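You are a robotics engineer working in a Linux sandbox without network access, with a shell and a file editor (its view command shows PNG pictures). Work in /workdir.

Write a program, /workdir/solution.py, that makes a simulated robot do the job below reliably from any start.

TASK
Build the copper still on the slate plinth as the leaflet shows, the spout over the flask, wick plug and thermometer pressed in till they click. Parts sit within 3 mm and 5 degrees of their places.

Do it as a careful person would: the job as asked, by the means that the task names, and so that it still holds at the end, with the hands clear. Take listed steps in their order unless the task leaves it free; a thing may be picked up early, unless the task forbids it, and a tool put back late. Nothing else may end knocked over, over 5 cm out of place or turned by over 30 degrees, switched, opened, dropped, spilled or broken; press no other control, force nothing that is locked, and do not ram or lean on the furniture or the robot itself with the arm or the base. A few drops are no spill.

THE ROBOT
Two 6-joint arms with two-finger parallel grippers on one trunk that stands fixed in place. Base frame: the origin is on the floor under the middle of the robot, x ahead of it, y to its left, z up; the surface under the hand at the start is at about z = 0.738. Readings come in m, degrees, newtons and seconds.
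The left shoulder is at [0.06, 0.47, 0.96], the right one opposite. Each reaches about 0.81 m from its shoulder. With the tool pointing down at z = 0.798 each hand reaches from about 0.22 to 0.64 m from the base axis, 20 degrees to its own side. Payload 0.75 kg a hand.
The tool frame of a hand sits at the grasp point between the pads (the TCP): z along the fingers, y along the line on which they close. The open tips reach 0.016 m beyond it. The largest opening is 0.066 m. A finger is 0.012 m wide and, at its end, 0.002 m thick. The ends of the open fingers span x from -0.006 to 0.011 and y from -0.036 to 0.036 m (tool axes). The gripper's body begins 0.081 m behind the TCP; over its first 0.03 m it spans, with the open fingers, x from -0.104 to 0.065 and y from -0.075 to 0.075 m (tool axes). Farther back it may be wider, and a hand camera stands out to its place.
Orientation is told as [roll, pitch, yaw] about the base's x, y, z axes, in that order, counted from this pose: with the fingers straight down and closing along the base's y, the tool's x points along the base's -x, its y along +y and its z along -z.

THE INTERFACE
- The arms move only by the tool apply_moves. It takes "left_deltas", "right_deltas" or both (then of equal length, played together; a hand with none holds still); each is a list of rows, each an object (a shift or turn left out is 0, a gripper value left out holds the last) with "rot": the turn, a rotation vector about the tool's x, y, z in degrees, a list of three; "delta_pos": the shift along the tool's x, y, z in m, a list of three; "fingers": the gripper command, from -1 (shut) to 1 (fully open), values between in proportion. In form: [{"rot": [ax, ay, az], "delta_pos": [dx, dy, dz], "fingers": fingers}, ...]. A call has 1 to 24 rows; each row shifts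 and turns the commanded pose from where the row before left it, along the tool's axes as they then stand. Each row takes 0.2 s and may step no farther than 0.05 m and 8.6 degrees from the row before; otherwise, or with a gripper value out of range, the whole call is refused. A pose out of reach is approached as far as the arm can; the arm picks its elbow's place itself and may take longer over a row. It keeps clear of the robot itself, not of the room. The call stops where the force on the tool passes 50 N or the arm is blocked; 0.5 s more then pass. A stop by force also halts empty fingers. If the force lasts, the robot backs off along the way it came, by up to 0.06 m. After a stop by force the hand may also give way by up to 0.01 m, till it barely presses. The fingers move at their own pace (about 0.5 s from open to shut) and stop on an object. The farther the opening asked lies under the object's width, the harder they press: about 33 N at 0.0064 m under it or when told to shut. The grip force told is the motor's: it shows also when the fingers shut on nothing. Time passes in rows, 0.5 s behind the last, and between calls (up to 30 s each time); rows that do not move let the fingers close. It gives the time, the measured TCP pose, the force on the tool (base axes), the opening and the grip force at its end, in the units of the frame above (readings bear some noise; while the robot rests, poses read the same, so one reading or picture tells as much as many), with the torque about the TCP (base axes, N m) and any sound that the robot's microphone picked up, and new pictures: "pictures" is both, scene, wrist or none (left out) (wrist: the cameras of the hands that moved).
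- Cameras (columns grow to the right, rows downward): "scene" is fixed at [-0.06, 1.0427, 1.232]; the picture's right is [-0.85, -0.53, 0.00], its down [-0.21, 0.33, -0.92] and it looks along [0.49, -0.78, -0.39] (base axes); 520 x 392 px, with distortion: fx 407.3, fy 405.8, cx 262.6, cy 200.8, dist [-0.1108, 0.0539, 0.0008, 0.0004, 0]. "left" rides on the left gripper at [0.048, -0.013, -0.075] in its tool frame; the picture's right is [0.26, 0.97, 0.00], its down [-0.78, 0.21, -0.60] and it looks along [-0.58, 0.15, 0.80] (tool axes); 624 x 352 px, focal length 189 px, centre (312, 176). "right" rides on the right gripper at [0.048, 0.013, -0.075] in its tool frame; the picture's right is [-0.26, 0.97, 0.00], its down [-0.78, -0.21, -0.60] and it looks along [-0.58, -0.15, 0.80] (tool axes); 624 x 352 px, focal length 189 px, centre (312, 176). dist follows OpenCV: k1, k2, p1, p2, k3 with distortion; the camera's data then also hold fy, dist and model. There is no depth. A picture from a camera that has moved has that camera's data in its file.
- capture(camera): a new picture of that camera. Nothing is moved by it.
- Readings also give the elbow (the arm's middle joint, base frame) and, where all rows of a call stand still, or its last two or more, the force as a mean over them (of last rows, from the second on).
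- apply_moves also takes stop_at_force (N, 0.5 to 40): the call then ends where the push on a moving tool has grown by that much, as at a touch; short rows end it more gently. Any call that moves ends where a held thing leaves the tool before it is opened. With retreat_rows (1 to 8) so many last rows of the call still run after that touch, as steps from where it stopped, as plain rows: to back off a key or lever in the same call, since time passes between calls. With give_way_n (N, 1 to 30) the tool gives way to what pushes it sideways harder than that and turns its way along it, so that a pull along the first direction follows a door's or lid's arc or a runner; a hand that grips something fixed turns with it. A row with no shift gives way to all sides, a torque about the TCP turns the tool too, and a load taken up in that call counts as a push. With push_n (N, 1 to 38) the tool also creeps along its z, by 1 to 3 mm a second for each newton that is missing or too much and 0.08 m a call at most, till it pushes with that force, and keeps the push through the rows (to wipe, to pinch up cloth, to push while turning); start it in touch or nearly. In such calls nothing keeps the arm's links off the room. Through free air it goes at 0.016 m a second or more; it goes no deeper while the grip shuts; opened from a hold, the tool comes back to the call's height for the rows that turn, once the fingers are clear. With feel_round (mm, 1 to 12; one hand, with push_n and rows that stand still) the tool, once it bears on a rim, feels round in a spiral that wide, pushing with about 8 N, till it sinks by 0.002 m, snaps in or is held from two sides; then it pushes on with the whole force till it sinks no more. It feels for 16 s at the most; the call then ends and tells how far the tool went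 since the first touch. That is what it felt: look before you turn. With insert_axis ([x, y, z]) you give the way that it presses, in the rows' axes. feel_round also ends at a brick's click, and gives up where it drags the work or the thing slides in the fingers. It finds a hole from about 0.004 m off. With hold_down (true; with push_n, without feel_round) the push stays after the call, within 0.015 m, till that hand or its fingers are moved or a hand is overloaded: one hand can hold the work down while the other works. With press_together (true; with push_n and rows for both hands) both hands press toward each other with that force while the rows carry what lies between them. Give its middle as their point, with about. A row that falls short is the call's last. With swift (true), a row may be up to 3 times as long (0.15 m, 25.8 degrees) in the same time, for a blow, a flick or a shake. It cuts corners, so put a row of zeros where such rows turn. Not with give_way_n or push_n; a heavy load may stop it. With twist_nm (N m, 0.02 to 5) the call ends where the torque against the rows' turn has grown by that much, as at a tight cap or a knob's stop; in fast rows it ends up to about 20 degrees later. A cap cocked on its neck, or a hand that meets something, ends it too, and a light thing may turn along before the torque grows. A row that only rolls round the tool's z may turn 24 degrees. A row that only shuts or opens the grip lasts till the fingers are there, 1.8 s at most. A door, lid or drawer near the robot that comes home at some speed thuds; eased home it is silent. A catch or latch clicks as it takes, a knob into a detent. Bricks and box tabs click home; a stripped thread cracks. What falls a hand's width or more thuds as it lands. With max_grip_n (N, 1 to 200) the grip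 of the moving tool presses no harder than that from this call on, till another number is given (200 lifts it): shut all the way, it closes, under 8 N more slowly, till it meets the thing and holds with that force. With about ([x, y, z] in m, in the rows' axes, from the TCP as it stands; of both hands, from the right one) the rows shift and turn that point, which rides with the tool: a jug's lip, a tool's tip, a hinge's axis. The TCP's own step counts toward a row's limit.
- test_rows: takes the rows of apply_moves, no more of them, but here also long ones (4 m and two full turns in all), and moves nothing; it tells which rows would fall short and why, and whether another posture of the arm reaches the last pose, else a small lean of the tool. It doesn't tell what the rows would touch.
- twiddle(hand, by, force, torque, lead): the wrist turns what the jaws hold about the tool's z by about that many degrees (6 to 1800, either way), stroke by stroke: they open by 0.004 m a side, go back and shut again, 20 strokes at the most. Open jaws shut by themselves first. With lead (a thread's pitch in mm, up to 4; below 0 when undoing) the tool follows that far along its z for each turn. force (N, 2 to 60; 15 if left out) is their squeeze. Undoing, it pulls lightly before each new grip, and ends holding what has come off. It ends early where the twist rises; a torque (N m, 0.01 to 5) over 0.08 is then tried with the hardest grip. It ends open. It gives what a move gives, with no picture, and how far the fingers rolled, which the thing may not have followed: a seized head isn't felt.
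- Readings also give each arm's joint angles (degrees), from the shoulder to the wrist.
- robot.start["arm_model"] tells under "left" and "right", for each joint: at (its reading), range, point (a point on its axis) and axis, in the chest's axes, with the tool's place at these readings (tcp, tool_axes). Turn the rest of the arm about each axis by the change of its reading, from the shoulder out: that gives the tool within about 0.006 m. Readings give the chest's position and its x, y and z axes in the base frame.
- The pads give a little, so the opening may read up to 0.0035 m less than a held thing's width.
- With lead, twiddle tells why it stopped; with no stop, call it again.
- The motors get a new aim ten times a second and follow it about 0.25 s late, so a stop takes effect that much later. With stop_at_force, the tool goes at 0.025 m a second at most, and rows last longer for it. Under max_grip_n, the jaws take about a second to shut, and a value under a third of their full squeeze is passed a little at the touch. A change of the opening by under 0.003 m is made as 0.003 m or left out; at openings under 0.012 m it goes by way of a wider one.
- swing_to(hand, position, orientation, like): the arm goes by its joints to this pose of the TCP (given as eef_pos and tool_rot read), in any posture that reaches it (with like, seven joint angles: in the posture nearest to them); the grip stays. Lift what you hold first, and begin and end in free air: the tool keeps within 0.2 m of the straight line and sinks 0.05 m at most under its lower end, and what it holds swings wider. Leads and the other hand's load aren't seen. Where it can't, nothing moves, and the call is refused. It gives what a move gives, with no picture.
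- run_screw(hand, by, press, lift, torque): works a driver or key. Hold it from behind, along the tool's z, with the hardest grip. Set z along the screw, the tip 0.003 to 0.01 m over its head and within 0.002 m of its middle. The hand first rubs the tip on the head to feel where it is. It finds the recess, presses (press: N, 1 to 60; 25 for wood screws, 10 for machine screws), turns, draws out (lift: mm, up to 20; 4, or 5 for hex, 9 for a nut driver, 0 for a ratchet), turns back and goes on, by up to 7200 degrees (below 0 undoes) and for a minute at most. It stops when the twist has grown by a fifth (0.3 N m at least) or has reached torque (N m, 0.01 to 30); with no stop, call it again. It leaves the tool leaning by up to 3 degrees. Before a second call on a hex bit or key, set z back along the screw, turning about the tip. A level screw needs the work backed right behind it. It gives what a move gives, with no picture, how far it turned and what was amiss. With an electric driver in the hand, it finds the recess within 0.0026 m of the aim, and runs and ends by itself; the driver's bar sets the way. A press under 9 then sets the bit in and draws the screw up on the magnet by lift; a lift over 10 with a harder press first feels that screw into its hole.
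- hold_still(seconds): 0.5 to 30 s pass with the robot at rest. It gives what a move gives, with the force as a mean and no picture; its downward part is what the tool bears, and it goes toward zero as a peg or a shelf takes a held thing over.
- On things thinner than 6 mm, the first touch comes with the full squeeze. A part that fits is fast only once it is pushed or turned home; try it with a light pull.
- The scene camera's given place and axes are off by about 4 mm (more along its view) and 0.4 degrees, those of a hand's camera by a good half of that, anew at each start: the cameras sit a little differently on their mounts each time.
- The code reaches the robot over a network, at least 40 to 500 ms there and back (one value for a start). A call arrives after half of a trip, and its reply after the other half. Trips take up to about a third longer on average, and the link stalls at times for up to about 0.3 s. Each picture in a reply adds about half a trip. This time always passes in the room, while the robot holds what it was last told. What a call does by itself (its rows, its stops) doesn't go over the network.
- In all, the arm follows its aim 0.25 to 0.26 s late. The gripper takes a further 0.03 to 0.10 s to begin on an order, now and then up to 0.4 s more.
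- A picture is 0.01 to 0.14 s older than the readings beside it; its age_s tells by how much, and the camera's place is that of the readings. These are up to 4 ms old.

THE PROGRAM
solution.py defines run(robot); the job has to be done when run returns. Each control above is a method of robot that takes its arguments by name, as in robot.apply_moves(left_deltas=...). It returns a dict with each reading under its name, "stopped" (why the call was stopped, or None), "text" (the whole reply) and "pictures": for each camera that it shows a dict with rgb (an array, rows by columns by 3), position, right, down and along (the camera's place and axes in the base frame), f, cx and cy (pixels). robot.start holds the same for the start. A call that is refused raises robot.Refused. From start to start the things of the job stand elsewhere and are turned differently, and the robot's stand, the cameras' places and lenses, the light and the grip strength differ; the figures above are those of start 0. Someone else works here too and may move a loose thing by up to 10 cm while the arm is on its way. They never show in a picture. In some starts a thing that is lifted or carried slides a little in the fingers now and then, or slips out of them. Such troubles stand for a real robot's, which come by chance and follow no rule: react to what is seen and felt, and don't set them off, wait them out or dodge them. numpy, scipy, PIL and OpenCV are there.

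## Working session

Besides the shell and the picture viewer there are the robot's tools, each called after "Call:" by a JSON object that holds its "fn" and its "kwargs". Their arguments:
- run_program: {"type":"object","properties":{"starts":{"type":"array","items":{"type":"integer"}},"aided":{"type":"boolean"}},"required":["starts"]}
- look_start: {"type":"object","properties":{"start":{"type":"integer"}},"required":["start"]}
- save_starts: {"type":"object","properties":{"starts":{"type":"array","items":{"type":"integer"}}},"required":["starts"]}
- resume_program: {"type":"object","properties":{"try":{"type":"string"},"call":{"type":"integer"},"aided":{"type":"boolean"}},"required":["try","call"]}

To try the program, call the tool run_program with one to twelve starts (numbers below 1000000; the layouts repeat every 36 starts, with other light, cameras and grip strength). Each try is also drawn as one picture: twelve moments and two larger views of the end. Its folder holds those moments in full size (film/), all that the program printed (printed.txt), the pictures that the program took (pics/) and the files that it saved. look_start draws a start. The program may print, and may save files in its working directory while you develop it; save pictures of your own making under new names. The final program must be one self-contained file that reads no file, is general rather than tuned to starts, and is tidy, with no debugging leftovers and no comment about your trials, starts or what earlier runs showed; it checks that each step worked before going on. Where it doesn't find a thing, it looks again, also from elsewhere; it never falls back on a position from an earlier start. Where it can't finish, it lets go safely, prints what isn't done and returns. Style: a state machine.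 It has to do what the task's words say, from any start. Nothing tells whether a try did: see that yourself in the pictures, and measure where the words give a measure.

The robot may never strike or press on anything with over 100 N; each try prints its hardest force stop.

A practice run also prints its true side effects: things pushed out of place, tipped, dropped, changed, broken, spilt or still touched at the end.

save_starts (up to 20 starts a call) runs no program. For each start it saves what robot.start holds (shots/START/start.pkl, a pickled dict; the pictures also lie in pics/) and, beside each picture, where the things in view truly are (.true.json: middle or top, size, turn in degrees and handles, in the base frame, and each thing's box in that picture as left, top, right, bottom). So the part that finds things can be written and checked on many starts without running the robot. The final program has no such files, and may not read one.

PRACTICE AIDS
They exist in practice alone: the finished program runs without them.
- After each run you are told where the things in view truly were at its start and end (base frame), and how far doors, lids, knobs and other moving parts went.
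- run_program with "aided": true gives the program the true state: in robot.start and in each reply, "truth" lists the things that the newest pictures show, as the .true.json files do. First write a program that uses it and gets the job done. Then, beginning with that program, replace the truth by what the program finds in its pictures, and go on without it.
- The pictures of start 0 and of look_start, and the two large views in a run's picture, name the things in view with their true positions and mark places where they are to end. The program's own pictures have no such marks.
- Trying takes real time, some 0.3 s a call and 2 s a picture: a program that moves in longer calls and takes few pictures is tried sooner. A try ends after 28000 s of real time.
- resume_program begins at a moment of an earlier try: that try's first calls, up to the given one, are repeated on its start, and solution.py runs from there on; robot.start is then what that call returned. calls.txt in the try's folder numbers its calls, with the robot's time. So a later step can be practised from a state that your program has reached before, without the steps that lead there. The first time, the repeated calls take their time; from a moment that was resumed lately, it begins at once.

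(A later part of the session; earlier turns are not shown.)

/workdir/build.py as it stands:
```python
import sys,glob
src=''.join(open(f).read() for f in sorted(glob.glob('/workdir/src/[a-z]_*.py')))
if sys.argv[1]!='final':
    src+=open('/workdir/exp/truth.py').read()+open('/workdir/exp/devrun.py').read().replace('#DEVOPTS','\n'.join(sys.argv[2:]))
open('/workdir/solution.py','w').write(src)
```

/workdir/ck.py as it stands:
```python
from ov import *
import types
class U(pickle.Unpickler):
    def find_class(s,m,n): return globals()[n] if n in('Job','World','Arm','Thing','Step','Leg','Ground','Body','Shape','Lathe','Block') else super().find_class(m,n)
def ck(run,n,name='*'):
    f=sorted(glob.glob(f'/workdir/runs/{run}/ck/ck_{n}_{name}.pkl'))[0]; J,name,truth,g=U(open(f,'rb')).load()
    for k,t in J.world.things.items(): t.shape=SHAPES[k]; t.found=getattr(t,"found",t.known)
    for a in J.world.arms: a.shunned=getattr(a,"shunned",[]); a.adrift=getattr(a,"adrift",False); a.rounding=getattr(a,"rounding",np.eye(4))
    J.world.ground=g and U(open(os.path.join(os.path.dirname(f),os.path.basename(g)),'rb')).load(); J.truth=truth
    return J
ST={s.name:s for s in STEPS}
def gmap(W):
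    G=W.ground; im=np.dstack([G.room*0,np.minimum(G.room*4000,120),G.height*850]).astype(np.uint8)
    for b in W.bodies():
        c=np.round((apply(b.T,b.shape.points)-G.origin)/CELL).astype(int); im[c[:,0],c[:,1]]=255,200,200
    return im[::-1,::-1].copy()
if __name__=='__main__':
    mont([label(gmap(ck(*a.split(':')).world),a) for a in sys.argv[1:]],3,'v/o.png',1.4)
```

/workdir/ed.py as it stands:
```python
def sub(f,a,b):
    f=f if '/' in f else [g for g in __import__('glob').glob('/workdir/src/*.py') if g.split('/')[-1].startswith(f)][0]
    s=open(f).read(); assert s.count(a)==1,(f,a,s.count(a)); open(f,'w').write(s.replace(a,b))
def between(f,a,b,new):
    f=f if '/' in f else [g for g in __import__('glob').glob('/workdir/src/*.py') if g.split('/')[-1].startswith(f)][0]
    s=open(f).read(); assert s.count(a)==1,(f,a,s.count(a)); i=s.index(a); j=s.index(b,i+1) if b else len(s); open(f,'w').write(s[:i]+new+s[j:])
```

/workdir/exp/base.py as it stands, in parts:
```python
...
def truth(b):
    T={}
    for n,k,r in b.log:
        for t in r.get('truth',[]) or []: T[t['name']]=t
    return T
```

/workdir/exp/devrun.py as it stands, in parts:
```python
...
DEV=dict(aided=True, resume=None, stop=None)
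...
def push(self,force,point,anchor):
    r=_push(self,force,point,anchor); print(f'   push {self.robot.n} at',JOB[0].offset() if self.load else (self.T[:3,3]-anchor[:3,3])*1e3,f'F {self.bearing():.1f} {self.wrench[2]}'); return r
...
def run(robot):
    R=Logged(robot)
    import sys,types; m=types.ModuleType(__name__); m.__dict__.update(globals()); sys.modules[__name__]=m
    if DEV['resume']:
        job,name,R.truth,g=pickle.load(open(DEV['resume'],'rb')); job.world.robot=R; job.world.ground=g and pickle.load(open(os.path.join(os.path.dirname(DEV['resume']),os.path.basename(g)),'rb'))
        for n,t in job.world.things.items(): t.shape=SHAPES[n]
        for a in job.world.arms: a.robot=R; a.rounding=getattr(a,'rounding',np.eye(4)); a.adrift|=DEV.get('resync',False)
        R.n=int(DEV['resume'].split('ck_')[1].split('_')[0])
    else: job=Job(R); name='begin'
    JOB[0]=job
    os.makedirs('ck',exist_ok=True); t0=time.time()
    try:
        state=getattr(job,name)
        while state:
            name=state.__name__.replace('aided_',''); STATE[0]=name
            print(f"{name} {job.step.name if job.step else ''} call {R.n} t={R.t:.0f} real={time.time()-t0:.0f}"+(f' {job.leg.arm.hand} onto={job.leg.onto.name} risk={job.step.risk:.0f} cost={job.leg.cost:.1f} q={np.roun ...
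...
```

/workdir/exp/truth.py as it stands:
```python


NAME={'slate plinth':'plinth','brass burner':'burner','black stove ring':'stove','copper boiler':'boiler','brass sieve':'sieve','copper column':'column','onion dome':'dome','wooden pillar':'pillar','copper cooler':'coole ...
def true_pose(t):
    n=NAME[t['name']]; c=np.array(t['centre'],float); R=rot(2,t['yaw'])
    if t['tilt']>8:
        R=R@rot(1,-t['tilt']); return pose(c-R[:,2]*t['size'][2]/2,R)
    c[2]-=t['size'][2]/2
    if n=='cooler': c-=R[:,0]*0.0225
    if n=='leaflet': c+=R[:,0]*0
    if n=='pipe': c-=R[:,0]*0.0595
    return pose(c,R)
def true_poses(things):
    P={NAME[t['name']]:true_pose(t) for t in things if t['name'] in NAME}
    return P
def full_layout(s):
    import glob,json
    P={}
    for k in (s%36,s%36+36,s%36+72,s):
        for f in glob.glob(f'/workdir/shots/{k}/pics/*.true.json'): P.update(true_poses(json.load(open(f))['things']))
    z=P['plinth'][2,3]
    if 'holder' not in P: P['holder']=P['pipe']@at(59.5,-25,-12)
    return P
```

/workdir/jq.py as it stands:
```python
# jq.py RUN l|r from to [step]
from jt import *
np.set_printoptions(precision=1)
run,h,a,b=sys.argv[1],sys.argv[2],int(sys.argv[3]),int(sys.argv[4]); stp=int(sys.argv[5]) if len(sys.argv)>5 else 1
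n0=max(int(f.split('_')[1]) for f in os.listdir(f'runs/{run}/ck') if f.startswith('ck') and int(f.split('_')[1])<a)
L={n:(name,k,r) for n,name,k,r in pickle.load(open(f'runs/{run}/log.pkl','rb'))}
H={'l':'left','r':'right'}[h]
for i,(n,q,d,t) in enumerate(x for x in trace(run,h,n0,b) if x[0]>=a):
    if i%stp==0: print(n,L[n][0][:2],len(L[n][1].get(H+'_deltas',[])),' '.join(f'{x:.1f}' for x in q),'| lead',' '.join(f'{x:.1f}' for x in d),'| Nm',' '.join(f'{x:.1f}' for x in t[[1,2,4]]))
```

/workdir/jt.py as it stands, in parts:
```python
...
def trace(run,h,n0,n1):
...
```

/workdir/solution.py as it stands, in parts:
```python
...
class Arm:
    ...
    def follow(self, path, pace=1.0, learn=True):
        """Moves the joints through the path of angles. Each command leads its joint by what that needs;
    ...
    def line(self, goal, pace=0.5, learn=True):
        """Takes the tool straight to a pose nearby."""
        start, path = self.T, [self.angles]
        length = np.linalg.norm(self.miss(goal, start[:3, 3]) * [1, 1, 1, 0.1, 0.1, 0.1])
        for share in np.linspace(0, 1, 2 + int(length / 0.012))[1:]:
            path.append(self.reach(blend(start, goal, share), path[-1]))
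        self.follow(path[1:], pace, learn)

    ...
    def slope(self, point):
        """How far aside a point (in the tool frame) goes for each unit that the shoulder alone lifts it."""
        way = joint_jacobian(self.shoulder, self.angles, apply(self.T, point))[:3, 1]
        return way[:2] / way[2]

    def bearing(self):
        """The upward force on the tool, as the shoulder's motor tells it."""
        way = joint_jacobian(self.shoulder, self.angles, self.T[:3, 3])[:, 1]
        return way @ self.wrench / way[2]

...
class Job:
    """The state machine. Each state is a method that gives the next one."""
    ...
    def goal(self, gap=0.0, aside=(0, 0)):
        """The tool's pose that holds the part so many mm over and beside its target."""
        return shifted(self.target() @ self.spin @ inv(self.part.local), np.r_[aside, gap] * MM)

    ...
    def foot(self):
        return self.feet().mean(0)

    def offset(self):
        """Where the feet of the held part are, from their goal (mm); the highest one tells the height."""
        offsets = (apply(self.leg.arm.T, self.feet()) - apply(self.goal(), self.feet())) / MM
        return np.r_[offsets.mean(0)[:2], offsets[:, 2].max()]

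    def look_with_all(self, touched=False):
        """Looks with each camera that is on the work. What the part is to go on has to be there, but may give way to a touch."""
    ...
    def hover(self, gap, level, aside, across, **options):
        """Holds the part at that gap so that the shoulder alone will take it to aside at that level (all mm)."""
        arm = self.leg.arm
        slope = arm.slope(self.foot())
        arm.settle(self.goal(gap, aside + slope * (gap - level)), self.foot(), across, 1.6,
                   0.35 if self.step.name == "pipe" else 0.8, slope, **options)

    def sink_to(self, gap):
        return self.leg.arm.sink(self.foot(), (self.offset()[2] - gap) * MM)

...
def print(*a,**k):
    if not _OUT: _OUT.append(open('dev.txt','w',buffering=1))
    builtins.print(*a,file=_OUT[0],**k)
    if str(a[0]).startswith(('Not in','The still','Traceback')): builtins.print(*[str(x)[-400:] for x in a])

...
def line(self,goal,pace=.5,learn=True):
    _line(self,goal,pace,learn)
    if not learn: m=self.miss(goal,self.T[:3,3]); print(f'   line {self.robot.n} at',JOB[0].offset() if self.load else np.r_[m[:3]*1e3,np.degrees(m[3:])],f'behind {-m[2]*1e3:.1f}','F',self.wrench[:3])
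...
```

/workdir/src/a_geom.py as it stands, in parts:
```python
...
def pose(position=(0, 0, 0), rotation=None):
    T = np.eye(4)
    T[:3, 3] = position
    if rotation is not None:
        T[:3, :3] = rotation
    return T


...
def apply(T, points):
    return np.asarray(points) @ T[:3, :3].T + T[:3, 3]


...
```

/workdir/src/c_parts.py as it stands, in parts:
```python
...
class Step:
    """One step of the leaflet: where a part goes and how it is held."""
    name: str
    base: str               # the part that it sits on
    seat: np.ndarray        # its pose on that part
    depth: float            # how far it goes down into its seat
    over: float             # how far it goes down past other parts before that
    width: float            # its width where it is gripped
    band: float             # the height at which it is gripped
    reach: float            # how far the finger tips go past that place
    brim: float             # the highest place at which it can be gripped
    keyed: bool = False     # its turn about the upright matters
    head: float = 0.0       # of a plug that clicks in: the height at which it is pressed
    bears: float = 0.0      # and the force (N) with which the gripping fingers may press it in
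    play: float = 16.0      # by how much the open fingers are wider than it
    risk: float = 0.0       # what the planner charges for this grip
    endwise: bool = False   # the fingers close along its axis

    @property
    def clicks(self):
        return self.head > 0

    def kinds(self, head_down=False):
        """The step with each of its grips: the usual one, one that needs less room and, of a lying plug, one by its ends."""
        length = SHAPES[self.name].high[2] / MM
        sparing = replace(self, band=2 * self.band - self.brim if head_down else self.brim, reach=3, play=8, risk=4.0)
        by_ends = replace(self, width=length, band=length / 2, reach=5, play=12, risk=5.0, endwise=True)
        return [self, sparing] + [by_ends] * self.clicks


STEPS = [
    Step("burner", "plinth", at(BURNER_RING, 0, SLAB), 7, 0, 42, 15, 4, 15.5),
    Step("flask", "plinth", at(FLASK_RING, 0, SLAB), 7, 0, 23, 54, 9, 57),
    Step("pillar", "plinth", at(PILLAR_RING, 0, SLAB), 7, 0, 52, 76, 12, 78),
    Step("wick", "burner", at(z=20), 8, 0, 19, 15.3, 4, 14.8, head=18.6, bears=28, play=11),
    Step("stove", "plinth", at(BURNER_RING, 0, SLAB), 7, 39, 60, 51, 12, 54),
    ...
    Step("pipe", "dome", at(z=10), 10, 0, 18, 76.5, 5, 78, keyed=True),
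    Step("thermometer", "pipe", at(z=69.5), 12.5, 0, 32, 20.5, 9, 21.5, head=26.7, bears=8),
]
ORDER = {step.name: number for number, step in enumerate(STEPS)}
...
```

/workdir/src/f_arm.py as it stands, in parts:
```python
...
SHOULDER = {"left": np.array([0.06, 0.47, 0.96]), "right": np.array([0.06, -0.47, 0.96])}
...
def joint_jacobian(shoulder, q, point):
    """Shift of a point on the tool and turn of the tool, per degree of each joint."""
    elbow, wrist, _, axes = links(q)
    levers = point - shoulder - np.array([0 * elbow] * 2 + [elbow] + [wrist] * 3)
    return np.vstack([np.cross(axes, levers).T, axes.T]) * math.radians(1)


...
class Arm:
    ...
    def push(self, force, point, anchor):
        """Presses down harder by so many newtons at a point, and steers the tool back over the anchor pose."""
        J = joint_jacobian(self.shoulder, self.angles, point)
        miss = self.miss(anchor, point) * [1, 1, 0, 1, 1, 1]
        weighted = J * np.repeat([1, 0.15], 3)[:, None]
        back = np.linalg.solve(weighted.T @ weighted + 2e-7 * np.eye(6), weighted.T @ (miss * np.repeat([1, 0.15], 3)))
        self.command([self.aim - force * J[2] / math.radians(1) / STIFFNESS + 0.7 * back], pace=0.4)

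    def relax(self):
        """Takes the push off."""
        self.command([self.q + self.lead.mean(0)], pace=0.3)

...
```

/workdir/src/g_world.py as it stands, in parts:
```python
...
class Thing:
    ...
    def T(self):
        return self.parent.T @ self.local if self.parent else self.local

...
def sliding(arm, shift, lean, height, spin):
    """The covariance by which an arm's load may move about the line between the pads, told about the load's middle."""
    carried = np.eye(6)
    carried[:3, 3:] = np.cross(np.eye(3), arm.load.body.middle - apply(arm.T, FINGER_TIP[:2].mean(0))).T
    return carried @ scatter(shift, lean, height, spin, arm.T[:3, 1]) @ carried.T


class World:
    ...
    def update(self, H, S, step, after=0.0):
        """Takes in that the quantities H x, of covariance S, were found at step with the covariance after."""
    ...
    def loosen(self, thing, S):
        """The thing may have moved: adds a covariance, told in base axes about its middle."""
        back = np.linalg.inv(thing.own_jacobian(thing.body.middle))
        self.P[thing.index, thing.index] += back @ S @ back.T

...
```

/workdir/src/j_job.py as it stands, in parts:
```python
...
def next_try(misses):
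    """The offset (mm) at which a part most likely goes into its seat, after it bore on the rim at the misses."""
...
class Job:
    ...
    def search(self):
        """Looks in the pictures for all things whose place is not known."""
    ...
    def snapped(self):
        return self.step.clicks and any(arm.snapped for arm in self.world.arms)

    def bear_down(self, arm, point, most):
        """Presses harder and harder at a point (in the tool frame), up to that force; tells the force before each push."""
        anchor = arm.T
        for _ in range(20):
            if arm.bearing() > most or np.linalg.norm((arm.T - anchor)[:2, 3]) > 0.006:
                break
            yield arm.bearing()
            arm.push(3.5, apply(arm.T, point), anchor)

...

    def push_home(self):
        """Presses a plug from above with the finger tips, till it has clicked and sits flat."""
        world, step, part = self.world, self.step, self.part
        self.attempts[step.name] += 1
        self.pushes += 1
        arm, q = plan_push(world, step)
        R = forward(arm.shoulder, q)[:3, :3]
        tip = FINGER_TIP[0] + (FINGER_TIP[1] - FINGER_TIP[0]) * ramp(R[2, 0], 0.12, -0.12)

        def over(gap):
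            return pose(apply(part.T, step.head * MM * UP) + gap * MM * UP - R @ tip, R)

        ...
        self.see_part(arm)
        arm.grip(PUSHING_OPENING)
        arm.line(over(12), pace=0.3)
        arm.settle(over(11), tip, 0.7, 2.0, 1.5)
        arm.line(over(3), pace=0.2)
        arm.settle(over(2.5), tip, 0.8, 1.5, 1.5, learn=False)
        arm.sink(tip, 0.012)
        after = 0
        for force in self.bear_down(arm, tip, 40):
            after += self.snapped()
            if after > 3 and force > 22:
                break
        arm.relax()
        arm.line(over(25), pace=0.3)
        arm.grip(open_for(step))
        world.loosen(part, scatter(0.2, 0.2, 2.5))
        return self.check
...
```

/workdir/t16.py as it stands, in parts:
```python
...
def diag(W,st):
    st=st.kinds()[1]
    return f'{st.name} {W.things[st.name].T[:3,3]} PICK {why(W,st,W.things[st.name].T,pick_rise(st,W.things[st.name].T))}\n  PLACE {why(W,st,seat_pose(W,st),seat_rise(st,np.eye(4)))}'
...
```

```bash
cd /workdir && head -2 runs/032_start93/calls.txt; tail -1 runs/032_start93/calls.txt; ls runs/032_start93/ck | grep 1231; cat > exp/probe.py <<'E'

def _insert(self):
    step,arm,R=self.step,self.leg.arm,self.world.robot
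    for aside in [(0,0),(1,0),(-1,0),(0,1),(0,-1),(2,0),(-2,0),(0,2),(0,-2),(3,0),(-3,0),(0,4),(0,0)]:
        aside=np.array(aside,float)
        arm.line(self.goal(step.depth + 7, aside + 7 * arm.slope(self.foot())), pace=0.2)
        arm.follow([arm.angles + [0, 0.3, 0, 0, 0, 0]], pace=0.2)
        self.look_with_all()
        self.hover(step.depth + 4, step.depth, aside, 0.45)
        self.sink_to(-5); o=self.offset(); F=arm.bearing()
        self.look_with_all(touched=True)
        print('PROBE',aside,o,f'F{F:.1f}','after',self.offset(),'true',(R.truth['thermometer'][:3,3]-(R.truth['pipe']@step.seat)[:3,3])*1e3,'pipe',R.centres['pipe'],R.n)
        arm.line(self.goal(step.depth + 9,self.offset()[:2]), pace=0.3)
        self.look_with_all(touched=True)
    return None
_insert.__name__='insert'
Job.insert=_insert
E
python build.py dev "DEV['resume']='/workdir/runs/032_start93/ck/ck_1231_insert.pkl'"; cat exp/probe.py >> solution.py; python -c "import solution"
```

```text
1 0.8 s apply_moves
2 1.5 s apply_moves
1411 2244.3 s apply_moves
ck_1231_insert.pkl
```

Call:
{"fn": "resume_program", "kwargs": {"try": "032_start93", "call": 1231, "aided": true}}

```text
start 93: the program ran to its end; ended at 2484 s after 425 calls; force stops 0; side effects: still gauge on the floor; still neck is still touched; picture: runs/033_start93/film.png
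truly, at the start (base frame, m): slate plinth middle [0.632, -0.08, 0.754], turned -157.0 degrees; brass burner middle [0.276, 0.138, 0.755], turned -159.0 degrees; black stove ring middle [0.364, 0.069, 0.77], turned 76.0 degrees; copper boiler middle [0.516, 0.304, 0.781], turned 16.0 degrees; brass sieve middle [0.389, 0.286, 0.758], turned -45.0 degrees; copper column middle [0.304, -0.131, 0.766], turned -170.0 degrees; onion dome middle [0.296, 0.318, 0.773], turned 106.0 degrees; wooden pillar middle [0.282, -0.262, 0.782], turned -172.0 degrees; copper cooler middle [0.307, -0.487, 0.782], turned -119.0 degrees; cooling coil middle [0.368, -0.275, 0.788], turned -27.0 degrees; receiving flask middle [0.68, -0.398, 0.772], turned 36.0 degrees; swan neck pipe middle [0.506, -0.432, 0.794], turned -101.0 degrees; wick plug middle [0.422, -0.054, 0.75], turned 160.0 degrees; round thermometer middle [0.356, -0.39, 0.754], turned -57.0 degrees; knurled spindle middle [0.414, 0.417, 0.791], turned -92.0 degrees; black hand wheel middle [0.329, 0.427, 0.757], turned -92.0 degrees
truly, at the end (base frame, m): slate plinth middle [0.595, -0.097, 0.754], turned 177.0 degrees; brass burner middle [0.681, -0.101, 0.775], turned 124.0 degrees; black stove ring middle [0.68, -0.101, 0.79], turned 27.0 degrees; copper boiler middle [0.68, -0.101, 0.851], turned -63.0 degrees; copper column middle [0.679, -0.101, 0.906], turned 93.0 degrees; onion dome middle [0.679, -0.101, 0.953], turned 144.0 degrees; wooden pillar middle [0.56, -0.096, 0.802], turned 64.0 degrees; copper cooler middle [0.537, -0.097, 0.876], turned -176.0 degrees; cooling coil middle [0.56, -0.096, 0.893], turned -103.0 degrees; receiving flask middle [0.488, -0.093, 0.792], turned 75.0 degrees; swan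 neck pipe middle [0.441, -0.392, 0.813], turned -155.0 degrees; wick plug middle [0.681, -0.101, 0.794], turned -142.0 degrees; pipe holder middle [0.467, -0.427, 0.774], turned -95.0 degrees
Not in place: pipe, thermometer
```

```bash
cd /workdir && grep "PROBE\|TROUBLE\|SOUND" runs/033_start93/dev.txt | sed -E 's/ +/ /g' | cut -c1-200
```

```text
PROBE [0. 0.] [4.1 2.1 6.5] F11.9 after [ 0.2 -0.1 5.6] true [0.5 0.1 4. ] pipe [0.625, -0.095, 0.973] 1254
PROBE [1. 0.] [ 5.6 -1.3 3.6] F5.6 after [2.3 0.1 5. ] true [1.5 0.1 4. ] pipe [0.632, -0.096, 0.973] 1271
TROUBLE 1278 insert the pipe is not where it was
 SOUND 1292 ['heard: thud, thud']
PROBE [0. 0.] [-4.5 2. 3.6] F11.3 after [-3.2 1. 2.2] true [-266.1 696.5 -747. ] pipe [0.459, -0.393, 0.795] 1397
PROBE [1. 0.] [-3.3 0.7 4.3] F6.0 after [-2.9 0.2 3.8] true [-265.1 696.5 -748. ] pipe [0.458, -0.393, 0.796] 1423
PROBE [-1. 0.] [-4.6 1. 3.3] F6.5 after [-4. 0.5 2.8] true [-263.1 695.5 -748. ] pipe [0.456, -0.392, 0.796] 1446
PROBE [0. 1.] [-5.2 2.2 2.7] F8.7 after [-2.4 1.2 2. ] true [-261.8 694.6 -747. ] pipe [0.455, -0.392, 0.795] 1469
PROBE [ 0. -1.] [-4.3 -0.3 3.3] F10.5 after [-3.2 -0.3 2.8] true [-260.8 696.6 -748. ] pipe [0.454, -0.394, 0.796] 1491
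PROBE [2. 0.] [ 2.7 1.6 10.8] F12.1 after [ 3.1 1. 10.9] true [-265.8 695.6 -757. ] pipe [0.459, -0.393, 0.805] 1509
PROBE [-2. 0.] [-4.3 0.8 3.5] F0.8 after [-3.7 0.5 3.2] true [-258.8 695.6 -749. ] pipe [0.452, -0.393, 0.797] 1527
PROBE [0. 2.] [ 0. 2.5 11. ] F7.5 after [ 1.8 3.1 11. ] true [-261.8 692.6 -757. ] pipe [0.455, -0.39, 0.805] 1543
PROBE [ 0. -2.] [-3.6 -0.3 3.2] F5.6 after [-2.9 -0.6 2.7] true [-257. 695.6 -747. ] pipe [0.451, -0.395, 0.795] 1570
PROBE [3. 0.] [ 3.2 1.1 11.2] F8.7 after [ 3.7 0.8 10.8] true [-262.4 695.6 -756. ] pipe [0.456, -0.394, 0.804] 1590
PROBE [-3. 0.] [-6.7 0.5 2.9] F7.0 after [-2.2 1.3 2.3] true [-253.4 695.6 -747. ] pipe [0.447, -0.394, 0.795] 1614
PROBE [0. 4.] [-3.9 3.8 3.4] F9.2 after [-1.7 1.6 2.8] true [-251. 693.6 -747. ] pipe [0.445, -0.393, 0.795] 1635
PROBE [0. 0.] [-4.4 0.5 4.1] F1.6 after [-1.6 0.5 3.9] true [-248.6 693.7 -748. ] pipe [0.443, -0.394, 0.796] 1653
```

```bash
cd /workdir && sed -n 1,30p runs/033_start93/dev.txt | sed -E 's/ +/ /g' | cut -c1-420; cat > z.py <<'E'
from jt import *
L=pickle.load(open('runs/033_start93/log.pkl','rb')); P={n:r for n,_,_,r in L}
for n,q,d,t in trace('033_start93','r',1231,1277):
  if 1239<n<1258 or n>1262: print(n,' '.join(f'{x:.1f}' for x in q[[1,2,4]]),'| lead',' '.join(f'{x:.1f}' for x in d[[1,2,4]]),'| Nm',' '.join(f'{x:.1f}' for x in t[[1,2,4]]),np.round(np.array(P[n]['right_eef_pos'])*1e3,1))
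print(ck('033_start93',1231).leg.arm.lead[:,[1,2,4]])
E
python z.py
```

```text
insert thermometer call 1231 t=0 real=0
 look 1234 r 0.1s pipe(0.62,157,2) ther(0.6,83,1) ther(0.64,84,1) | err vs pipe [-1.3 -1.2 0.9] tilt 0.2/[1]
 look 1235 l 0.1s pipe(0.63,147,1) | err vs pipe [-1.3 -1.2 0.8] tilt 0.2/[1]
 settle 9x [-0.2 -0.1 2. ] [-0.1 -0.4 -0. ]
 sink 1252 True -0.0,-0.1,14.5(F-0.7) 0.9,-0.1,12.2(o0.25 F3.5) 0.3,-0.2,11.2(o0.52 F4.3) 0.9,0.2,10.6(o0.60 F4.6) 1.8,1.0,10.3(o0.44 F6.3) 3.3,2.0,10.0(o0.02 F7.8) 3.7,2.2,9.7(o0.39 F9.6) 3.9,2.2,9.2(o0.23 F8.8) 4.1,2.1,6.5(o0.64 F11.9)
 look 1253 r 0.1s pipe(0.6,173,16) ther(0.52,65,3) ther(0.62,48,2) | err vs pipe [0.5 0.3 1.4] tilt 0.4/[2]
 look 1254 l 0.1s pipe(0.65,132,3) | err vs pipe [0.2 0. 1.6] tilt 0.3/[2]
PROBE [0. 0.] [4.1 2.1 6.5] F11.9 after [ 0.2 -0.1 5.6] true [0.5 0.1 4. ] pipe [0.625, -0.095, 0.973] 1254
 look 1256 r 0.1s pipe(0.62,169,11) ther(0.47,61,3) ther(0.52,49,1) | err vs pipe [-0.1 -1.4 0. ] tilt 1.8/[3]
 look 1257 l 0.1s pipe(0.63,139,7) | err vs pipe [-0.3 -1.2 -0.4] tilt 1.8/[3]
 look 1260 r 0.1s pipe(0.46,165,12) ther(0.58,49,2) ther(0.65,44,1) | err vs pipe [ 3.3 -1. -0.9] tilt 1.2/[2]
 look 1261 l 0.1s pipe(0.59,133,20) | err vs pipe [ 2.6 -1.3 -0.6] tilt 1.1/[2]
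 settle 3x [-0.5 -0.3 0. ] [ 0.4 -0.5 0.6]
 sink 1269 True 1.3,0.1,16.5(F-2.9) 2.1,-0.2,14.2(o0.28 F2.7) 3.5,-0.6,5.3(o-0.46 F-0.3) 5.1,-1.4,3.9(o0.11 F2.3) 6.1,-1.1,3.5(o0.42 F5.4) 5.6,-1.3,3.6(o0.75 F5.6)
 look 1270 r 0.1s pipe(0.61,163,30) dome(0.24,79,4) ther(0.54,45,1) ther(0.58,44,1) | err vs pipe [1.5 0.8 0.8] tilt 1.1/[2]
 look 1271 l 0.1s pipe(0.61,138,3) dome(0.14,88,0) | err vs pipe [1.4 0.8 1. ] tilt 1.1/[2]
PROBE [1. 0.] [ 5.6 -1.3 3.6] F5.6 after [2.3 0.1 5. ] true [1.5 0.1 4. ] pipe [0.632, -0.096, 0.973] 1271
 look 1273 r 0.1s pipe(0.57,167,33) dome(0.19,65,20) ther(0.53,51,1) ther(0.53,51,1) | err vs pipe [1.8 0.9 0.2] tilt 1.2/[2]
 look 1274 l 0.1s pipe(0.66,138,8) dome(0.16,97,2) | err vs pipe [1.2 0.7 0.1] tilt 1.1/[2]
 look 1277 r 0.1s pipe(0.19,162,19) ther(0.46,65,1) ther(0.46,65,1) dome(0.11,55,5) | err vs pipe [ 3.9 -1.4 6.3] tilt 0.1/[1]
 look 1278 l 0.1s pipe(0.17,155,3) dome(0.14,95,2) | err vs pipe [ 3.9 -1.5 6.3] tilt 0.2/[1]
TROUBLE 1278 insert the pipe is not where it was
recover thermometer call 1278 t=1979 real=189
put_aside thermometer call 1278 t=1979 real=189
 travel l 1 -> [ 2. -45. 125. -1. 70. 2.] off [ 1.5 -0.3 -0. -0.9 0.2 1.6]
carry thermometer call 1279 t=1984 real=206
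 travel r 3 -> [ 44. 52. 76. 61. 74. -125.] off [-0.1 0.3 -0.7 -0.4 0.4 1.2]
 look 1283 r 0.1s ther(0.58,86,3) ther(0.51,84,2) | err vs pipe [-417.2 16. -208.9] tilt 0.7/[3]
set_down thermometer call 1283 t=1995 real=225
 settle 1x [ 1.5 -1. 1.4] [ 0.6 -0.4 0.1]
1240 48.0 35.2 43.8 | lead -2.2 -0.4 -0.9 | Nm 1.0 0.3 -0.1 [ 679.8 -102.6 1031.8]
1241 48.0 35.1 43.4 | lead -2.3 -0.2 -1.0 | Nm 1.8 0.9 0.2 [ 680.4 -101.7 1033. ]
1242 48.1 34.7 43.3 | lead -1.3 -0.4 -0.5 | Nm 1.0 1.6 1.1 [ 681.7 -102.  1035.2]
1243 48.1 34.8 43.1 | lead -1.2 -0.3 -0.0 | Nm 0.2 0.5 0.4 [ 681.8 -102.1 1035.4]
1244 47.9 35.3 43.1 | lead -1.2 -0.6 0.1 | Nm 0.5 -0.6 -0.7 [ 681.2 -102.3 1033.6]
1245 48.0 35.8 42.4 | lead 0.0 -0.9 0.3 | Nm -2.5 -1.2 -0.2 [ 682.  -102.3 1031.3]
1246 48.0 35.9 42.6 | lead 0.3 -1.0 0.1 | Nm -3.1 -1.5 -0.1 [ 681.5 -102.4 1030.3]
1247 48.1 35.7 42.4 | lead 0.4 -0.8 0.3 | Nm -3.3 -1.0 0.3 [ 682.1 -102.  1029.7]
1248 48.6 35.0 42.6 | lead 0.2 -0.1 0.1 | Nm -4.5 -1.7 0.2 [ 683.  -101.2 1029.4]
1249 49.2 33.8 43.0 | lead -0.2 1.1 -0.3 | Nm -5.6 -2.3 -0.0 [ 684.5 -100.3 1029.1]
1250 49.1 34.2 42.4 | lead 0.2 0.7 0.2 | Nm -7.0 -4.7 -1.7 [ 684.8 -100.1 1028.8]
1251 49.5 33.4 43.1 | lead 0.0 1.5 -0.5 | Nm -6.3 -3.0 -0.3 [ 685.1 -100.  1028.3]
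1252 49.4 34.2 42.4 | lead 0.4 0.7 0.2 | Nm -8.6 -5.9 -2.4 [ 685.2 -100.1 1025.6]
1253 49.4 34.3 42.3 | lead 0.4 0.7 0.4 | Nm -9.3 -6.3 -2.5 [ 685.4 -100.  1025.5]
1255 51.2 29.4 46.2 | lead -1.3 0.1 -0.7 | Nm 1.9 2.5 1.9 [ 685.8  -99.5 1029.9]
1256 51.2 29.4 46.3 | lead -1.3 0.1 -0.8 | Nm 1.1 1.9 1.7 [ 685.7  -99.5 1029.9]
1263 51.5 28.0 46.0 | lead -3.7 1.5 -1.5 | Nm 2.2 1.2 0.3 [ 688.2  -98.8 1037.9]
1264 51.5 27.9 46.1 | lead -3.5 1.2 -1.2 | Nm 2.1 1.3 0.4 [ 688.5  -99.6 1038.6]
1265 51.5 28.4 45.6 | lead -0.7 0.7 -0.9 | Nm -2.0 -0.7 0.2 [ 689.3  -99.9 1036.3]
1266 52.5 27.8 45.9 | lead -1.4 1.3 -1.2 | Nm 0.3 0.7 0.7 [ 690.9 -100.1 1027.5]
1267 52.5 28.1 45.4 | lead -0.9 0.9 -0.6 | Nm -1.6 -0.0 0.8 [ 692.4 -100.9 1026.1]
1268 52.5 28.5 44.7 | lead -0.5 0.5 0.1 | Nm -3.9 -2.1 -0.5 [ 693.3 -100.7 1025.7]
1269 52.4 28.5 44.9 | lead -0.2 0.5 -0.1 | Nm -4.1 -2.5 -0.7 [ 692.8 -100.9 1025.8]
1270 52.4 28.5 44.9 | lead -0.2 0.5 -0.1 | Nm -3.7 -2.2 -0.7 [ 692.8 -100.9 1025.8]
1272 52.9 26.9 46.0 | lead -1.2 -0.5 -0.5 | Nm 1.9 1.9 1.3 [ 694.  -102.4 1029.5]
1273 52.9 26.8 46.0 | lead -1.2 -0.5 -0.5 | Nm 1.2 1.5 1.1 [ 694.2 -102.7 1029.5]
1275 50.7 29.4 44.5 | lead -3.2 0.6 -1.1 | Nm 1.4 -0.1 -0.9 [ 692.  -104.6 1042.3]
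1276 50.2 30.8 43.4 | lead -0.3 -0.9 0.0 | Nm -0.7 -0.6 -0.3 [ 692.7 -105.9 1040.4]
1277 50.2 30.7 43.7 | lead -0.4 -0.8 -0.2 | Nm -0.0 0.4 0.4 [ 692.3 -106.1 1039.5]
[[-0.42  0.4  -0.15]
 [-1.58 -0.67 -0.83]]
```

```bash
cd /workdir && cat > z.py <<'E'
from ck import *
import re
free=[];cont=[]
for f in sorted(glob.glob('runs/029*/dev.txt')+glob.glob('runs/03[012]*/dev.txt')):
    L={n:(k,r) for n,_,k,r in pickle.load(open(f[:-7]+'log.pkl','rb'))}; st=''
    for l in open(f):
        if l[0]!=' ': st=' '.join(l.split()[:2])
        if l.startswith('   sink'):
            w=l.split(); n=int(w[1]); ov=[float(x) for x in re.findall(r'\(o(\S+)',l)]; m=len(ov)
            if not m: continue
            P=np.array([[float(x) for x in g] for g in re.findall(r'(-?[\d.]+),(-?[\d.]+),(-?[\d.]+)\(',l)])
            h='left' if 'left_deltas' in L[n][0] else 'right'; s=-1 if h=='left' else 1
            Q=np.array([np.array(L[i][1][h+'_joint angles'])[[0,1,3,4,5,6]]*[s,1,1,s,1,s] for i in range(n-m,n+1)])
            J=joint_jacobian(SHOULDER[h],Q[0],np.array(L[n][1][h+'_eef_pos'])); lifts=J[2]; g=0; G=[]
            for d in np.diff(Q,axis=0): g=max(0,g-d[2:]@lifts[2:]/lifts[1]); G.append(g)
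            d=P[-1]-P[0]; side=np.linalg.norm(d[:2]-J[:2,1]/J[2,1]*d[2])
            (cont if w[2]=='True' else free).append((max(G),side,f[5:-8],st,n))
for D in (free,cont):
    a=np.array([d[:2] for d in D]); print(len(a),np.percentile(a,[50,90,97,100],axis=0).T)
    print([(round(d[0],2),round(d[1],1),*d[2:]) for d in sorted([(float(d[0]),float(d[1]),*d[2:]) for d in D])[-7:]])
E
python z.py
```

```text
198 [[0.04 0.26 0.41 0.59]
 [0.86 1.76 2.47 3.23]]
[(0.41, 2.5, '029_start75', 'insert pipe', 882), (0.42, 1.0, '032_start93', 'insert pipe', 1189), (0.43, 0.6, '029_start75', 'insert pillar', 297), (0.45, 0.3, '031_start93', 'insert sieve', 785), (0.46, 0.9, '031_start93', 'insert column', 851), (0.48, 0.5, '031_start86', 'insert flask', 151), (0.59, 1.7, '031_start93', 'insert burner', 320)]
141 [[0.12 0.44 0.57 0.68]
 [0.94 2.32 2.94 3.78]]
[(0.55, 2.0, '031_start81', 'insert thermometer', 1391), (0.56, 2.4, '031_start104', 'tow plinth', 169), (0.58, 2.0, '031_start81', 'push_home wick', 436), (0.59, 2.9, '031_start93', 'push_home wick', 521), (0.6, 1.4, '029_start78', 'insert thermometer', 982), (0.66, 2.1, '030_start93', 'recover thermometer', 1162), (0.68, 2.9, '031_start81', 'push_home wick', 481)]
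```

```bash
cd /workdir && cp z.py sk.py && cat > e.py <<'E'
from ed import *
between('c_','''    head: float = 0.0 ''','''    play: float = 16.0''','''    head: float = 0.0       # of a plug that clicks in: the height at which it is pressed,
    caught: float = 0.0     # the gap over its seat under which it stands in its hole,
    bears: tuple = ()       # and the forces (N) with which the gripping fingers press it before and after that
''')
sub('c_','head=18.6, bears=28,','head=18.6, caught=5.7, bears=(19, 28),')
sub('c_','head=26.7, bears=8)','head=26.7, caught=7.3, bears=(12, 4))')
between('j_','    def bear_down(self','    def push_home(self','''    def bear_down(self, arm, point, anchor):
        """Presses harder and harder at a point (in the tool frame), under the anchor pose; tells the force before each push."""
        for _ in range(20):
            if arm.bearing() > 40 or np.linalg.norm((arm.T - anchor)[:2, 3]) > 0.007:
                break
            yield arm.bearing()
            arm.push(3.5 if arm.bearing() > 13 or not arm.load else 2.5, apply(arm.T, point), anchor)

    def press(self):
        """Presses the held plug into its hole, no harder than the grip on it bears."""
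        world, step, arm = self.world, self.step, self.leg.arm
        for force in self.bear_down(arm, self.foot(), self.goal(step.depth, next_try(self.misses))):
            gap = self.offset()[2]
            if self.snapped() or gap < 0 or force > step.bears[int(gap < step.caught)]:
                break
        if self.snapped():
            return self.release
        felt = self.offset()[2]
        world.loosen(self.part, sliding(arm, 1.0, 0.5, 0.2, 1.5))
        self.look_with_all(touched=True)
        if (felt + self.offset()[2]) / 2 < step.caught + 0.4:
            return self.release
        arm.relax()
        return self.retry

''')
sub('j_','self.bear_down(arm, tip, 40)','self.bear_down(arm, tip, over(0))')
E
python e.py && python build.py dev "DEV['resume']='/workdir/runs/032_start93/ck/ck_1231_insert.pkl'"; python -c "import solution"; cat > z.py <<'E'
from t16 import *
J=ck('032_start93',1319,'choose'); W=J.world; st=ST['thermometer']; th=W.things['thermometer']; print(diag(W,st),th.T[:3,2],th.parent.name,J.truth['thermometer'][:3,3])
E
python z.py; grep "find therm" runs/032_start93/dev.txt | cut -c1-220
```

```text
thermometer [0.78 0.   0.74] PICK l- r-
  PLACE l- rok2:-100,-88,-76,-66,-56,55,63,70,77,84,92,100 [ 0.13 -0.73  0.67] table [ 0.76 -0.01  0.74]
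   find thermometer no  20,32@78,-1t49*2mm 12,18@46,-4t90 12,15@46,-12t90 2s
   find thermometer no  25,48@78,-1t49*3mm 12,18@46,-12t90 9,18@47,-4t49 2s
   find thermometer YES *3mm 33,58@78,-1t49*3mm 11,19@47,-4t90 10,16@61,9t90 3s
```

Call:
{"fn": "resume_program", "kwargs": {"try": "032_start93", "call": 1231, "aided": true}}

```text
start 93: the program ran to its end; ended at 1945 s after 15 calls; force stops 0; side effects: still gauge is still touched; picture: runs/034_start93/film.png
truly, at the start (base frame, m): slate plinth middle [0.632, -0.08, 0.754], turned -157.0 degrees; brass burner middle [0.276, 0.138, 0.755], turned -159.0 degrees; black stove ring middle [0.364, 0.069, 0.77], turned 76.0 degrees; copper boiler middle [0.516, 0.304, 0.781], turned 16.0 degrees; brass sieve middle [0.389, 0.286, 0.758], turned -45.0 degrees; copper column middle [0.304, -0.131, 0.766], turned -170.0 degrees; onion dome middle [0.296, 0.318, 0.773], turned 106.0 degrees; wooden pillar middle [0.282, -0.262, 0.782], turned -172.0 degrees; copper cooler middle [0.307, -0.487, 0.782], turned -119.0 degrees; cooling coil middle [0.368, -0.275, 0.788], turned -27.0 degrees; receiving flask middle [0.68, -0.398, 0.772], turned 36.0 degrees; swan neck pipe middle [0.506, -0.432, 0.794], turned -101.0 degrees; wick plug middle [0.422, -0.054, 0.75], turned 160.0 degrees; round thermometer middle [0.356, -0.39, 0.754], turned -57.0 degrees; knurled spindle middle [0.414, 0.417, 0.791], turned -92.0 degrees; black hand wheel middle [0.329, 0.427, 0.757], turned -92.0 degrees
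truly, at the end (base frame, m): slate plinth middle [0.595, -0.097, 0.754], turned 177.0 degrees; brass burner middle [0.681, -0.101, 0.775], turned 124.0 degrees; black stove ring middle [0.679, -0.101, 0.79], turned 27.0 degrees; copper boiler middle [0.68, -0.101, 0.851], turned -64.0 degrees; copper column middle [0.68, -0.1, 0.906], turned 92.0 degrees; onion dome middle [0.68, -0.1, 0.953], turned 143.0 degrees; wooden pillar middle [0.56, -0.095, 0.802], turned 62.0 degrees; copper cooler middle [0.536, -0.095, 0.876], turned -179.0 degrees; cooling coil middle [0.56, -0.094, 0.893], turned -106.0 degrees; receiving flask middle [0.488, -0.093, 0.792], turned 75.0 degrees; swan neck pipe middle [0.621, -0.097, 0.972], turned 178.0 degrees; wick plug middle [0.681, -0.101, 0.794], turned -142.0 degrees; round thermometer middle [0.684, -0.098, 1.027], turned 65.0 degrees; leaflet middle [0.697, 0.273, 0.874], turned -93.0 degrees
Traceback (most recent call last):
  File "solution.py", line 2768, in run
    try: state=state()
               ~~~~~^^
  File "solution.py", line 2437, in press
    if self.snapped() or gap < 0 or force > step.bears[int(gap < step.caught)]:
                                            ~~~~~~~~~~^^^^^^^^^^^^^^^^^^^^^^^^
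TypeError: 'int' object is not subscriptable
```

```bash
cd /workdir && python - <<'E'
from ed import *
sub('/workdir/exp/devrun.py',"""        R.n=int(DEV""","""        for s in [job.step]+([job.leg.step] if job.leg else []):
            if s and s.name in ORDER: s.__dict__.update({k:getattr(STEPS[ORDER[s.name]],k) for k in('bears','caught','depth','head')})
        R.n=int(DEV""")
E
python build.py dev "DEV['resume']='/workdir/runs/032_start93/ck/ck_1231_insert.pkl'"; python -c "import solution"
```

```text
(no output)
```

Call:
{"fn": "resume_program", "kwargs": {"try": "032_start93", "call": 1231, "aided": true}}

```text
start 93: the program ran to its end; ended at 1994 s after 49 calls; force stops 0; side effects: none; picture: runs/035_start93/film.png
truly, at the start (base frame, m): slate plinth middle [0.632, -0.08, 0.754], turned -157.0 degrees; brass burner middle [0.276, 0.138, 0.755], turned -159.0 degrees; black stove ring middle [0.364, 0.069, 0.77], turned 76.0 degrees; copper boiler middle [0.516, 0.304, 0.781], turned 16.0 degrees; brass sieve middle [0.389, 0.286, 0.758], turned -45.0 degrees; copper column middle [0.304, -0.131, 0.766], turned -170.0 degrees; onion dome middle [0.296, 0.318, 0.773], turned 106.0 degrees; wooden pillar middle [0.282, -0.262, 0.782], turned -172.0 degrees; copper cooler middle [0.307, -0.487, 0.782], turned -119.0 degrees; cooling coil middle [0.368, -0.275, 0.788], turned -27.0 degrees; receiving flask middle [0.68, -0.398, 0.772], turned 36.0 degrees; swan neck pipe middle [0.506, -0.432, 0.794], turned -101.0 degrees; wick plug middle [0.422, -0.054, 0.75], turned 160.0 degrees; round thermometer middle [0.356, -0.39, 0.754], turned -57.0 degrees; knurled spindle middle [0.414, 0.417, 0.791], turned -92.0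 degrees; black hand wheel middle [0.329, 0.427, 0.757], turned -92.0 degrees
truly, at the end (base frame, m): slate plinth middle [0.595, -0.097, 0.754], turned 177.0 degrees; brass burner middle [0.681, -0.101, 0.775], turned 124.0 degrees; black stove ring middle [0.679, -0.101, 0.79], turned 27.0 degrees; copper boiler middle [0.679, -0.101, 0.851], turned -64.0 degrees; copper column middle [0.679, -0.1, 0.906], turned 92.0 degrees; onion dome middle [0.68, -0.1, 0.953], turned 143.0 degrees; wooden pillar middle [0.56, -0.095, 0.802], turned 62.0 degrees; copper cooler middle [0.537, -0.095, 0.876], turned -179.0 degrees; cooling coil middle [0.56, -0.094, 0.893], turned -106.0 degrees; receiving flask middle [0.488, -0.093, 0.792], turned 75.0 degrees; swan neck pipe middle [0.621, -0.097, 0.972], turned 177.0 degrees; wick plug middle [0.681, -0.101, 0.794], turned -142.0 degrees; round thermometer middle [0.68, -0.1, 1.014], turned 64.0 degrees; knurled spindle middle [0.414, 0.417, 0.791], turned -92.0 degrees; black thumb nut middle [0.331, 0.505, 0.758], turned -92.0 degrees; black hand wheel middle [0.329, 0.427, 0.757], turned -92.0 degrees
The still is built.
```

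```bash
cd /workdir && grep -v travel runs/035_start93/dev.txt | sed -E 's/ +/ /g; s/ t=.*//' | cut -c1-260 | head -70
```

```text
insert thermometer call 1231
 look 1234 r 0.1s pipe(0.62,152,2) ther(0.58,82,1) ther(0.58,85,0) | err vs pipe [-1.1 -1.5 0.9] tilt 0.2/[1]
 look 1235 l 0.1s pipe(0.62,149,1) | err vs pipe [-1.1 -1.6 0.9] tilt 0.2/[1]
 settle 7x [-0.6 -0.1 -0.5] [-0.2 0. 0. ]
 sink 1246 True 0.3,-0.0,17.0(F0.3) 0.5,0.5,14.2(o0.15 F0.8) 0.6,0.6,12.8(o0.31 F1.0) 0.9,0.5,11.1(o0.40 F2.7) 1.2,0.8,11.1(o0.70 F4.3)
press thermometer call 1246
 push 1247 at [1.1 0.3 9.6] F 9.3 9.9
 push 1248 at [1. 0. 9.1] F 9.0 8.6
 push 1249 at [ 0.7 -0.2 6.1] F 9.8 9.0
 look 1250 r 0.1s pipe(0.61,173,1) ther(0.5,44,2) ther(0.47,49,1) | err vs pipe [-0.9 0.2 1. ] tilt 1.6/[4]
 look 1251 l 0.1s pipe(0.68,131,0) | err vs pipe [-1.1 0.1 1.1] tilt 1.6/[4]
release thermometer call 1251
check thermometer call 1254
 look 1255 r 0.1s ther(0.54,104,8) pipe(0.77,66,2) | err vs pipe [-0.4 1. 0.9] tilt 0.7/[3]
 look 1256 l 0.1s pipe(0.67,152,1) ther(0.35,58,1) | err vs pipe [-0.4 1.1 1. ] tilt 0.7/[3]
 true seat ther [3] [-0.6 0.9 5. ] pl [-1. -1.5 5.5] est [-2.5 -0.3 7.6]
choose thermometer call 1256
push_home thermometer call 1256
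 look 1259 r 0.1s ther(0.58,110,7) pipe(0.72,51,0) | err vs pipe [-0.3 1.2 1.1] tilt 1.1/[3]
 settle 2x [-0.3 -0.4 -0.3] [-0. -0.3 -0.4]
 settle 1x [ 0.3 0.4 -0.3] [ 0.2 -0.7 -0.3]
 sink 1269 True 1.3,1.1,6.8(F-0.1) 1.5,1.5,6.0(o0.27 F5.6) 2.0,2.0,5.9(o0.33 F7.2) 2.8,2.6,5.9(o0.40 F7.7) 3.7,2.4,5.8(o0.59 F9.7)
 push 1270 at [2.1 0.7 1.4] F 13.2 14.0
 push 1271 at [-1.5 2.5 1.3] F 16.2 16.8
 push 1272 at [-2.3 3.6 0.9] F 19.4 19.3
 push 1273 at [-3.6 4.2 0.2] F 22.0 21.0
 push 1274 at [ 3.3 -6.8 -1.4] F 17.2 16.7
 SOUND 1275 ['heard: snap']
check thermometer call 1277
 look 1278 r 0.1s ther(0.62,105,7) pipe(0.69,71,1) | err vs pipe [0.6 0.1 0.9] tilt 0.9/[1]
 true seat ther [1] [ 0.4 -0.1 0. ] pl [-0. -1.5 0.5] est [-2.4 -0.4 2.5]
choose thermometer call 1278
finish call 1278
The still is built.
```

```bash
cd /workdir && cat > pu.py <<'E'
import re,glob,sys,numpy as np
for f in sorted(sum([glob.glob(f'runs/{p}*/dev.txt') for p in sys.argv[1:]],[])):
    st='';o=[];cur=None
    for l in open(f):
        if l[0]!=' ':
            w=l.split(); cur=None
            if w[0] in('press','push_home'): cur=[w[0][:2]+w[1][:1].upper()]; o.append(cur)
        elif cur is not None and l.startswith('   push'):
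            v=[float(x) for x in re.search(r'\[(.*?)\]',l)[1].split()]; cur.append((np.hypot(*v[:2]),float(l.split(' F ')[1].split()[0])))
        elif cur is not None and 'snap' in l: cur[0]+=f'!{cur[-1][1]:.0f}' if len(cur)>1 else '!'
    print(f.split('/')[1][9:],' '.join(f'{c[0]}({len(c)-1}x F{max(x[1] for x in c[1:]):.0f} d{max(x[0] for x in c[1:]):.1f})' for c in o if len(c)>1))
E
python pu.py 030 031 035; python jq.py 035_start93 r 1264 1276
```

```text
104 prW!21(11x F32 d1.8) puW(7x F30 d1.0)
80 prW(1x F10 d0.8)
88 prW!(8x F30 d0.7) puW(7x F31 d0.9) prT(6x F19 d3.6) puT!31(11x F43 d2.2)
91 prW!12(9x F27 d1.2) puW(8x F30 d0.1) puW(7x F31 d0.4) puW(6x F29 d0.5) prT!23(9x F39 d4.5)
93 prW!11(9x F31 d0.7) puW(7x F27 d1.2) prT(5x F17 d1.6)
104 prW(9x F31 d1.2) puW(6x F26 d1.0) prT(2x F12 d0.9) puT!17(8x F34 d1.1) puT(6x F24 d0.9) puT(6x F27 d0.6)
80 prW!18(5x F18 d0.9) puW(5x F23 d1.0) prT(1x F12 d3.0) puT!14(6x F29 d0.7)
81 prW!10(3x F12 d0.6) puW(5x F26 d0.7) puW(5x F25 d0.4) puW(5x F22 d0.3) puT!19(9x F35 d1.6)
86 prW!12(4x F15 d1.0) puW(5x F22 d0.4) prT(2x F10 d0.6) puT!24(10x F34 d1.8) puT(6x F24 d0.2) puT(5x F22 d0.7)
93 prW!10(2x F11 d1.2) puW(5x F22 d1.3)
93 prT(3x F10 d1.1) puT!17(5x F22 d7.6)
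1264 ap 3 26.5 43.3 45.6 27.7 34.1 -31.8 | lead 0.3 -3.0 1.4 0.4 -1.4 -0.3 | Nm 0.5 -1.1 -1.1
1265 ap 2 26.5 43.3 45.9 27.2 34.6 -31.3 | lead 0.0 -1.4 0.9 1.0 -0.9 -0.9 | Nm 0.1 -0.0 -0.1
1266 ap 2 26.5 43.2 46.3 27.8 34.1 -31.9 | lead 0.0 0.3 -0.3 -0.1 0.0 0.4 | Nm -4.0 -2.3 -0.5
1267 ap 1 26.5 43.5 46.0 27.8 34.2 -31.6 | lead 0.0 0.4 -0.0 -0.1 -0.0 0.1 | Nm -5.1 -2.6 -0.5
1268 ap 1 26.5 43.6 45.8 28.1 33.9 -31.8 | lead 0.0 0.5 0.1 -0.4 0.2 0.3 | Nm -5.5 -3.3 -0.8
1269 ap 1 26.5 43.7 45.8 28.0 33.7 -31.7 | lead 0.0 0.7 0.1 -0.3 0.5 0.2 | Nm -7.0 -4.1 -1.1
1270 ap 1 26.5 43.6 46.1 28.2 33.4 -32.2 | lead 0.1 0.7 1.0 -0.9 0.8 0.5 | Nm -9.5 -7.2 -2.8
1271 ap 1 26.8 43.0 47.0 27.8 33.3 -32.0 | lead -0.1 1.3 1.2 -0.9 1.0 0.3 | Nm -11.6 -8.7 -3.3
1272 ap 1 27.0 42.9 47.2 27.3 33.1 -32.1 | lead -0.5 1.7 1.5 -0.6 1.4 0.3 | Nm -13.9 -9.5 -3.3
1273 ap 1 27.0 43.0 47.0 27.4 33.8 -32.0 | lead -0.7 2.1 2.2 -0.5 0.8 0.3 | Nm -15.7 -9.8 -2.9
1274 ap 1 26.0 43.0 47.2 27.9 33.5 -31.3 | lead 0.1 2.4 2.5 -0.8 0.9 -0.5 | Nm -12.3 -7.5 -2.2
1275 ap 6 25.7 43.0 47.8 28.5 33.2 -31.9 | lead 0.3 -1.3 -0.6 -0.2 -0.1 0.4 | Nm -1.5 -1.6 -0.9
1276 ap 6 26.7 43.6 42.8 25.6 37.1 -29.0 | lead 0.2 -0.3 -1.4 -0.6 0.2 0.6 | Nm 0.6 1.7 1.3
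```

```bash
cd /workdir && cat > e.py <<'E'
from ed import *
sub('f_',"""and steers the tool back over the anchor pose.\"\"\"""","""and steers the tool back over the anchor pose.

        The waist is left alone: it would stick under the load and then jump.\"\"\"""")
sub('f_',"STIFFNESS + 0.7 * back]","STIFFNESS + np.r_[0, 0.7 * back[1:]]]")
E
python e.py && python build.py dev && python -c "import solution"
```

```text
(no output)
```

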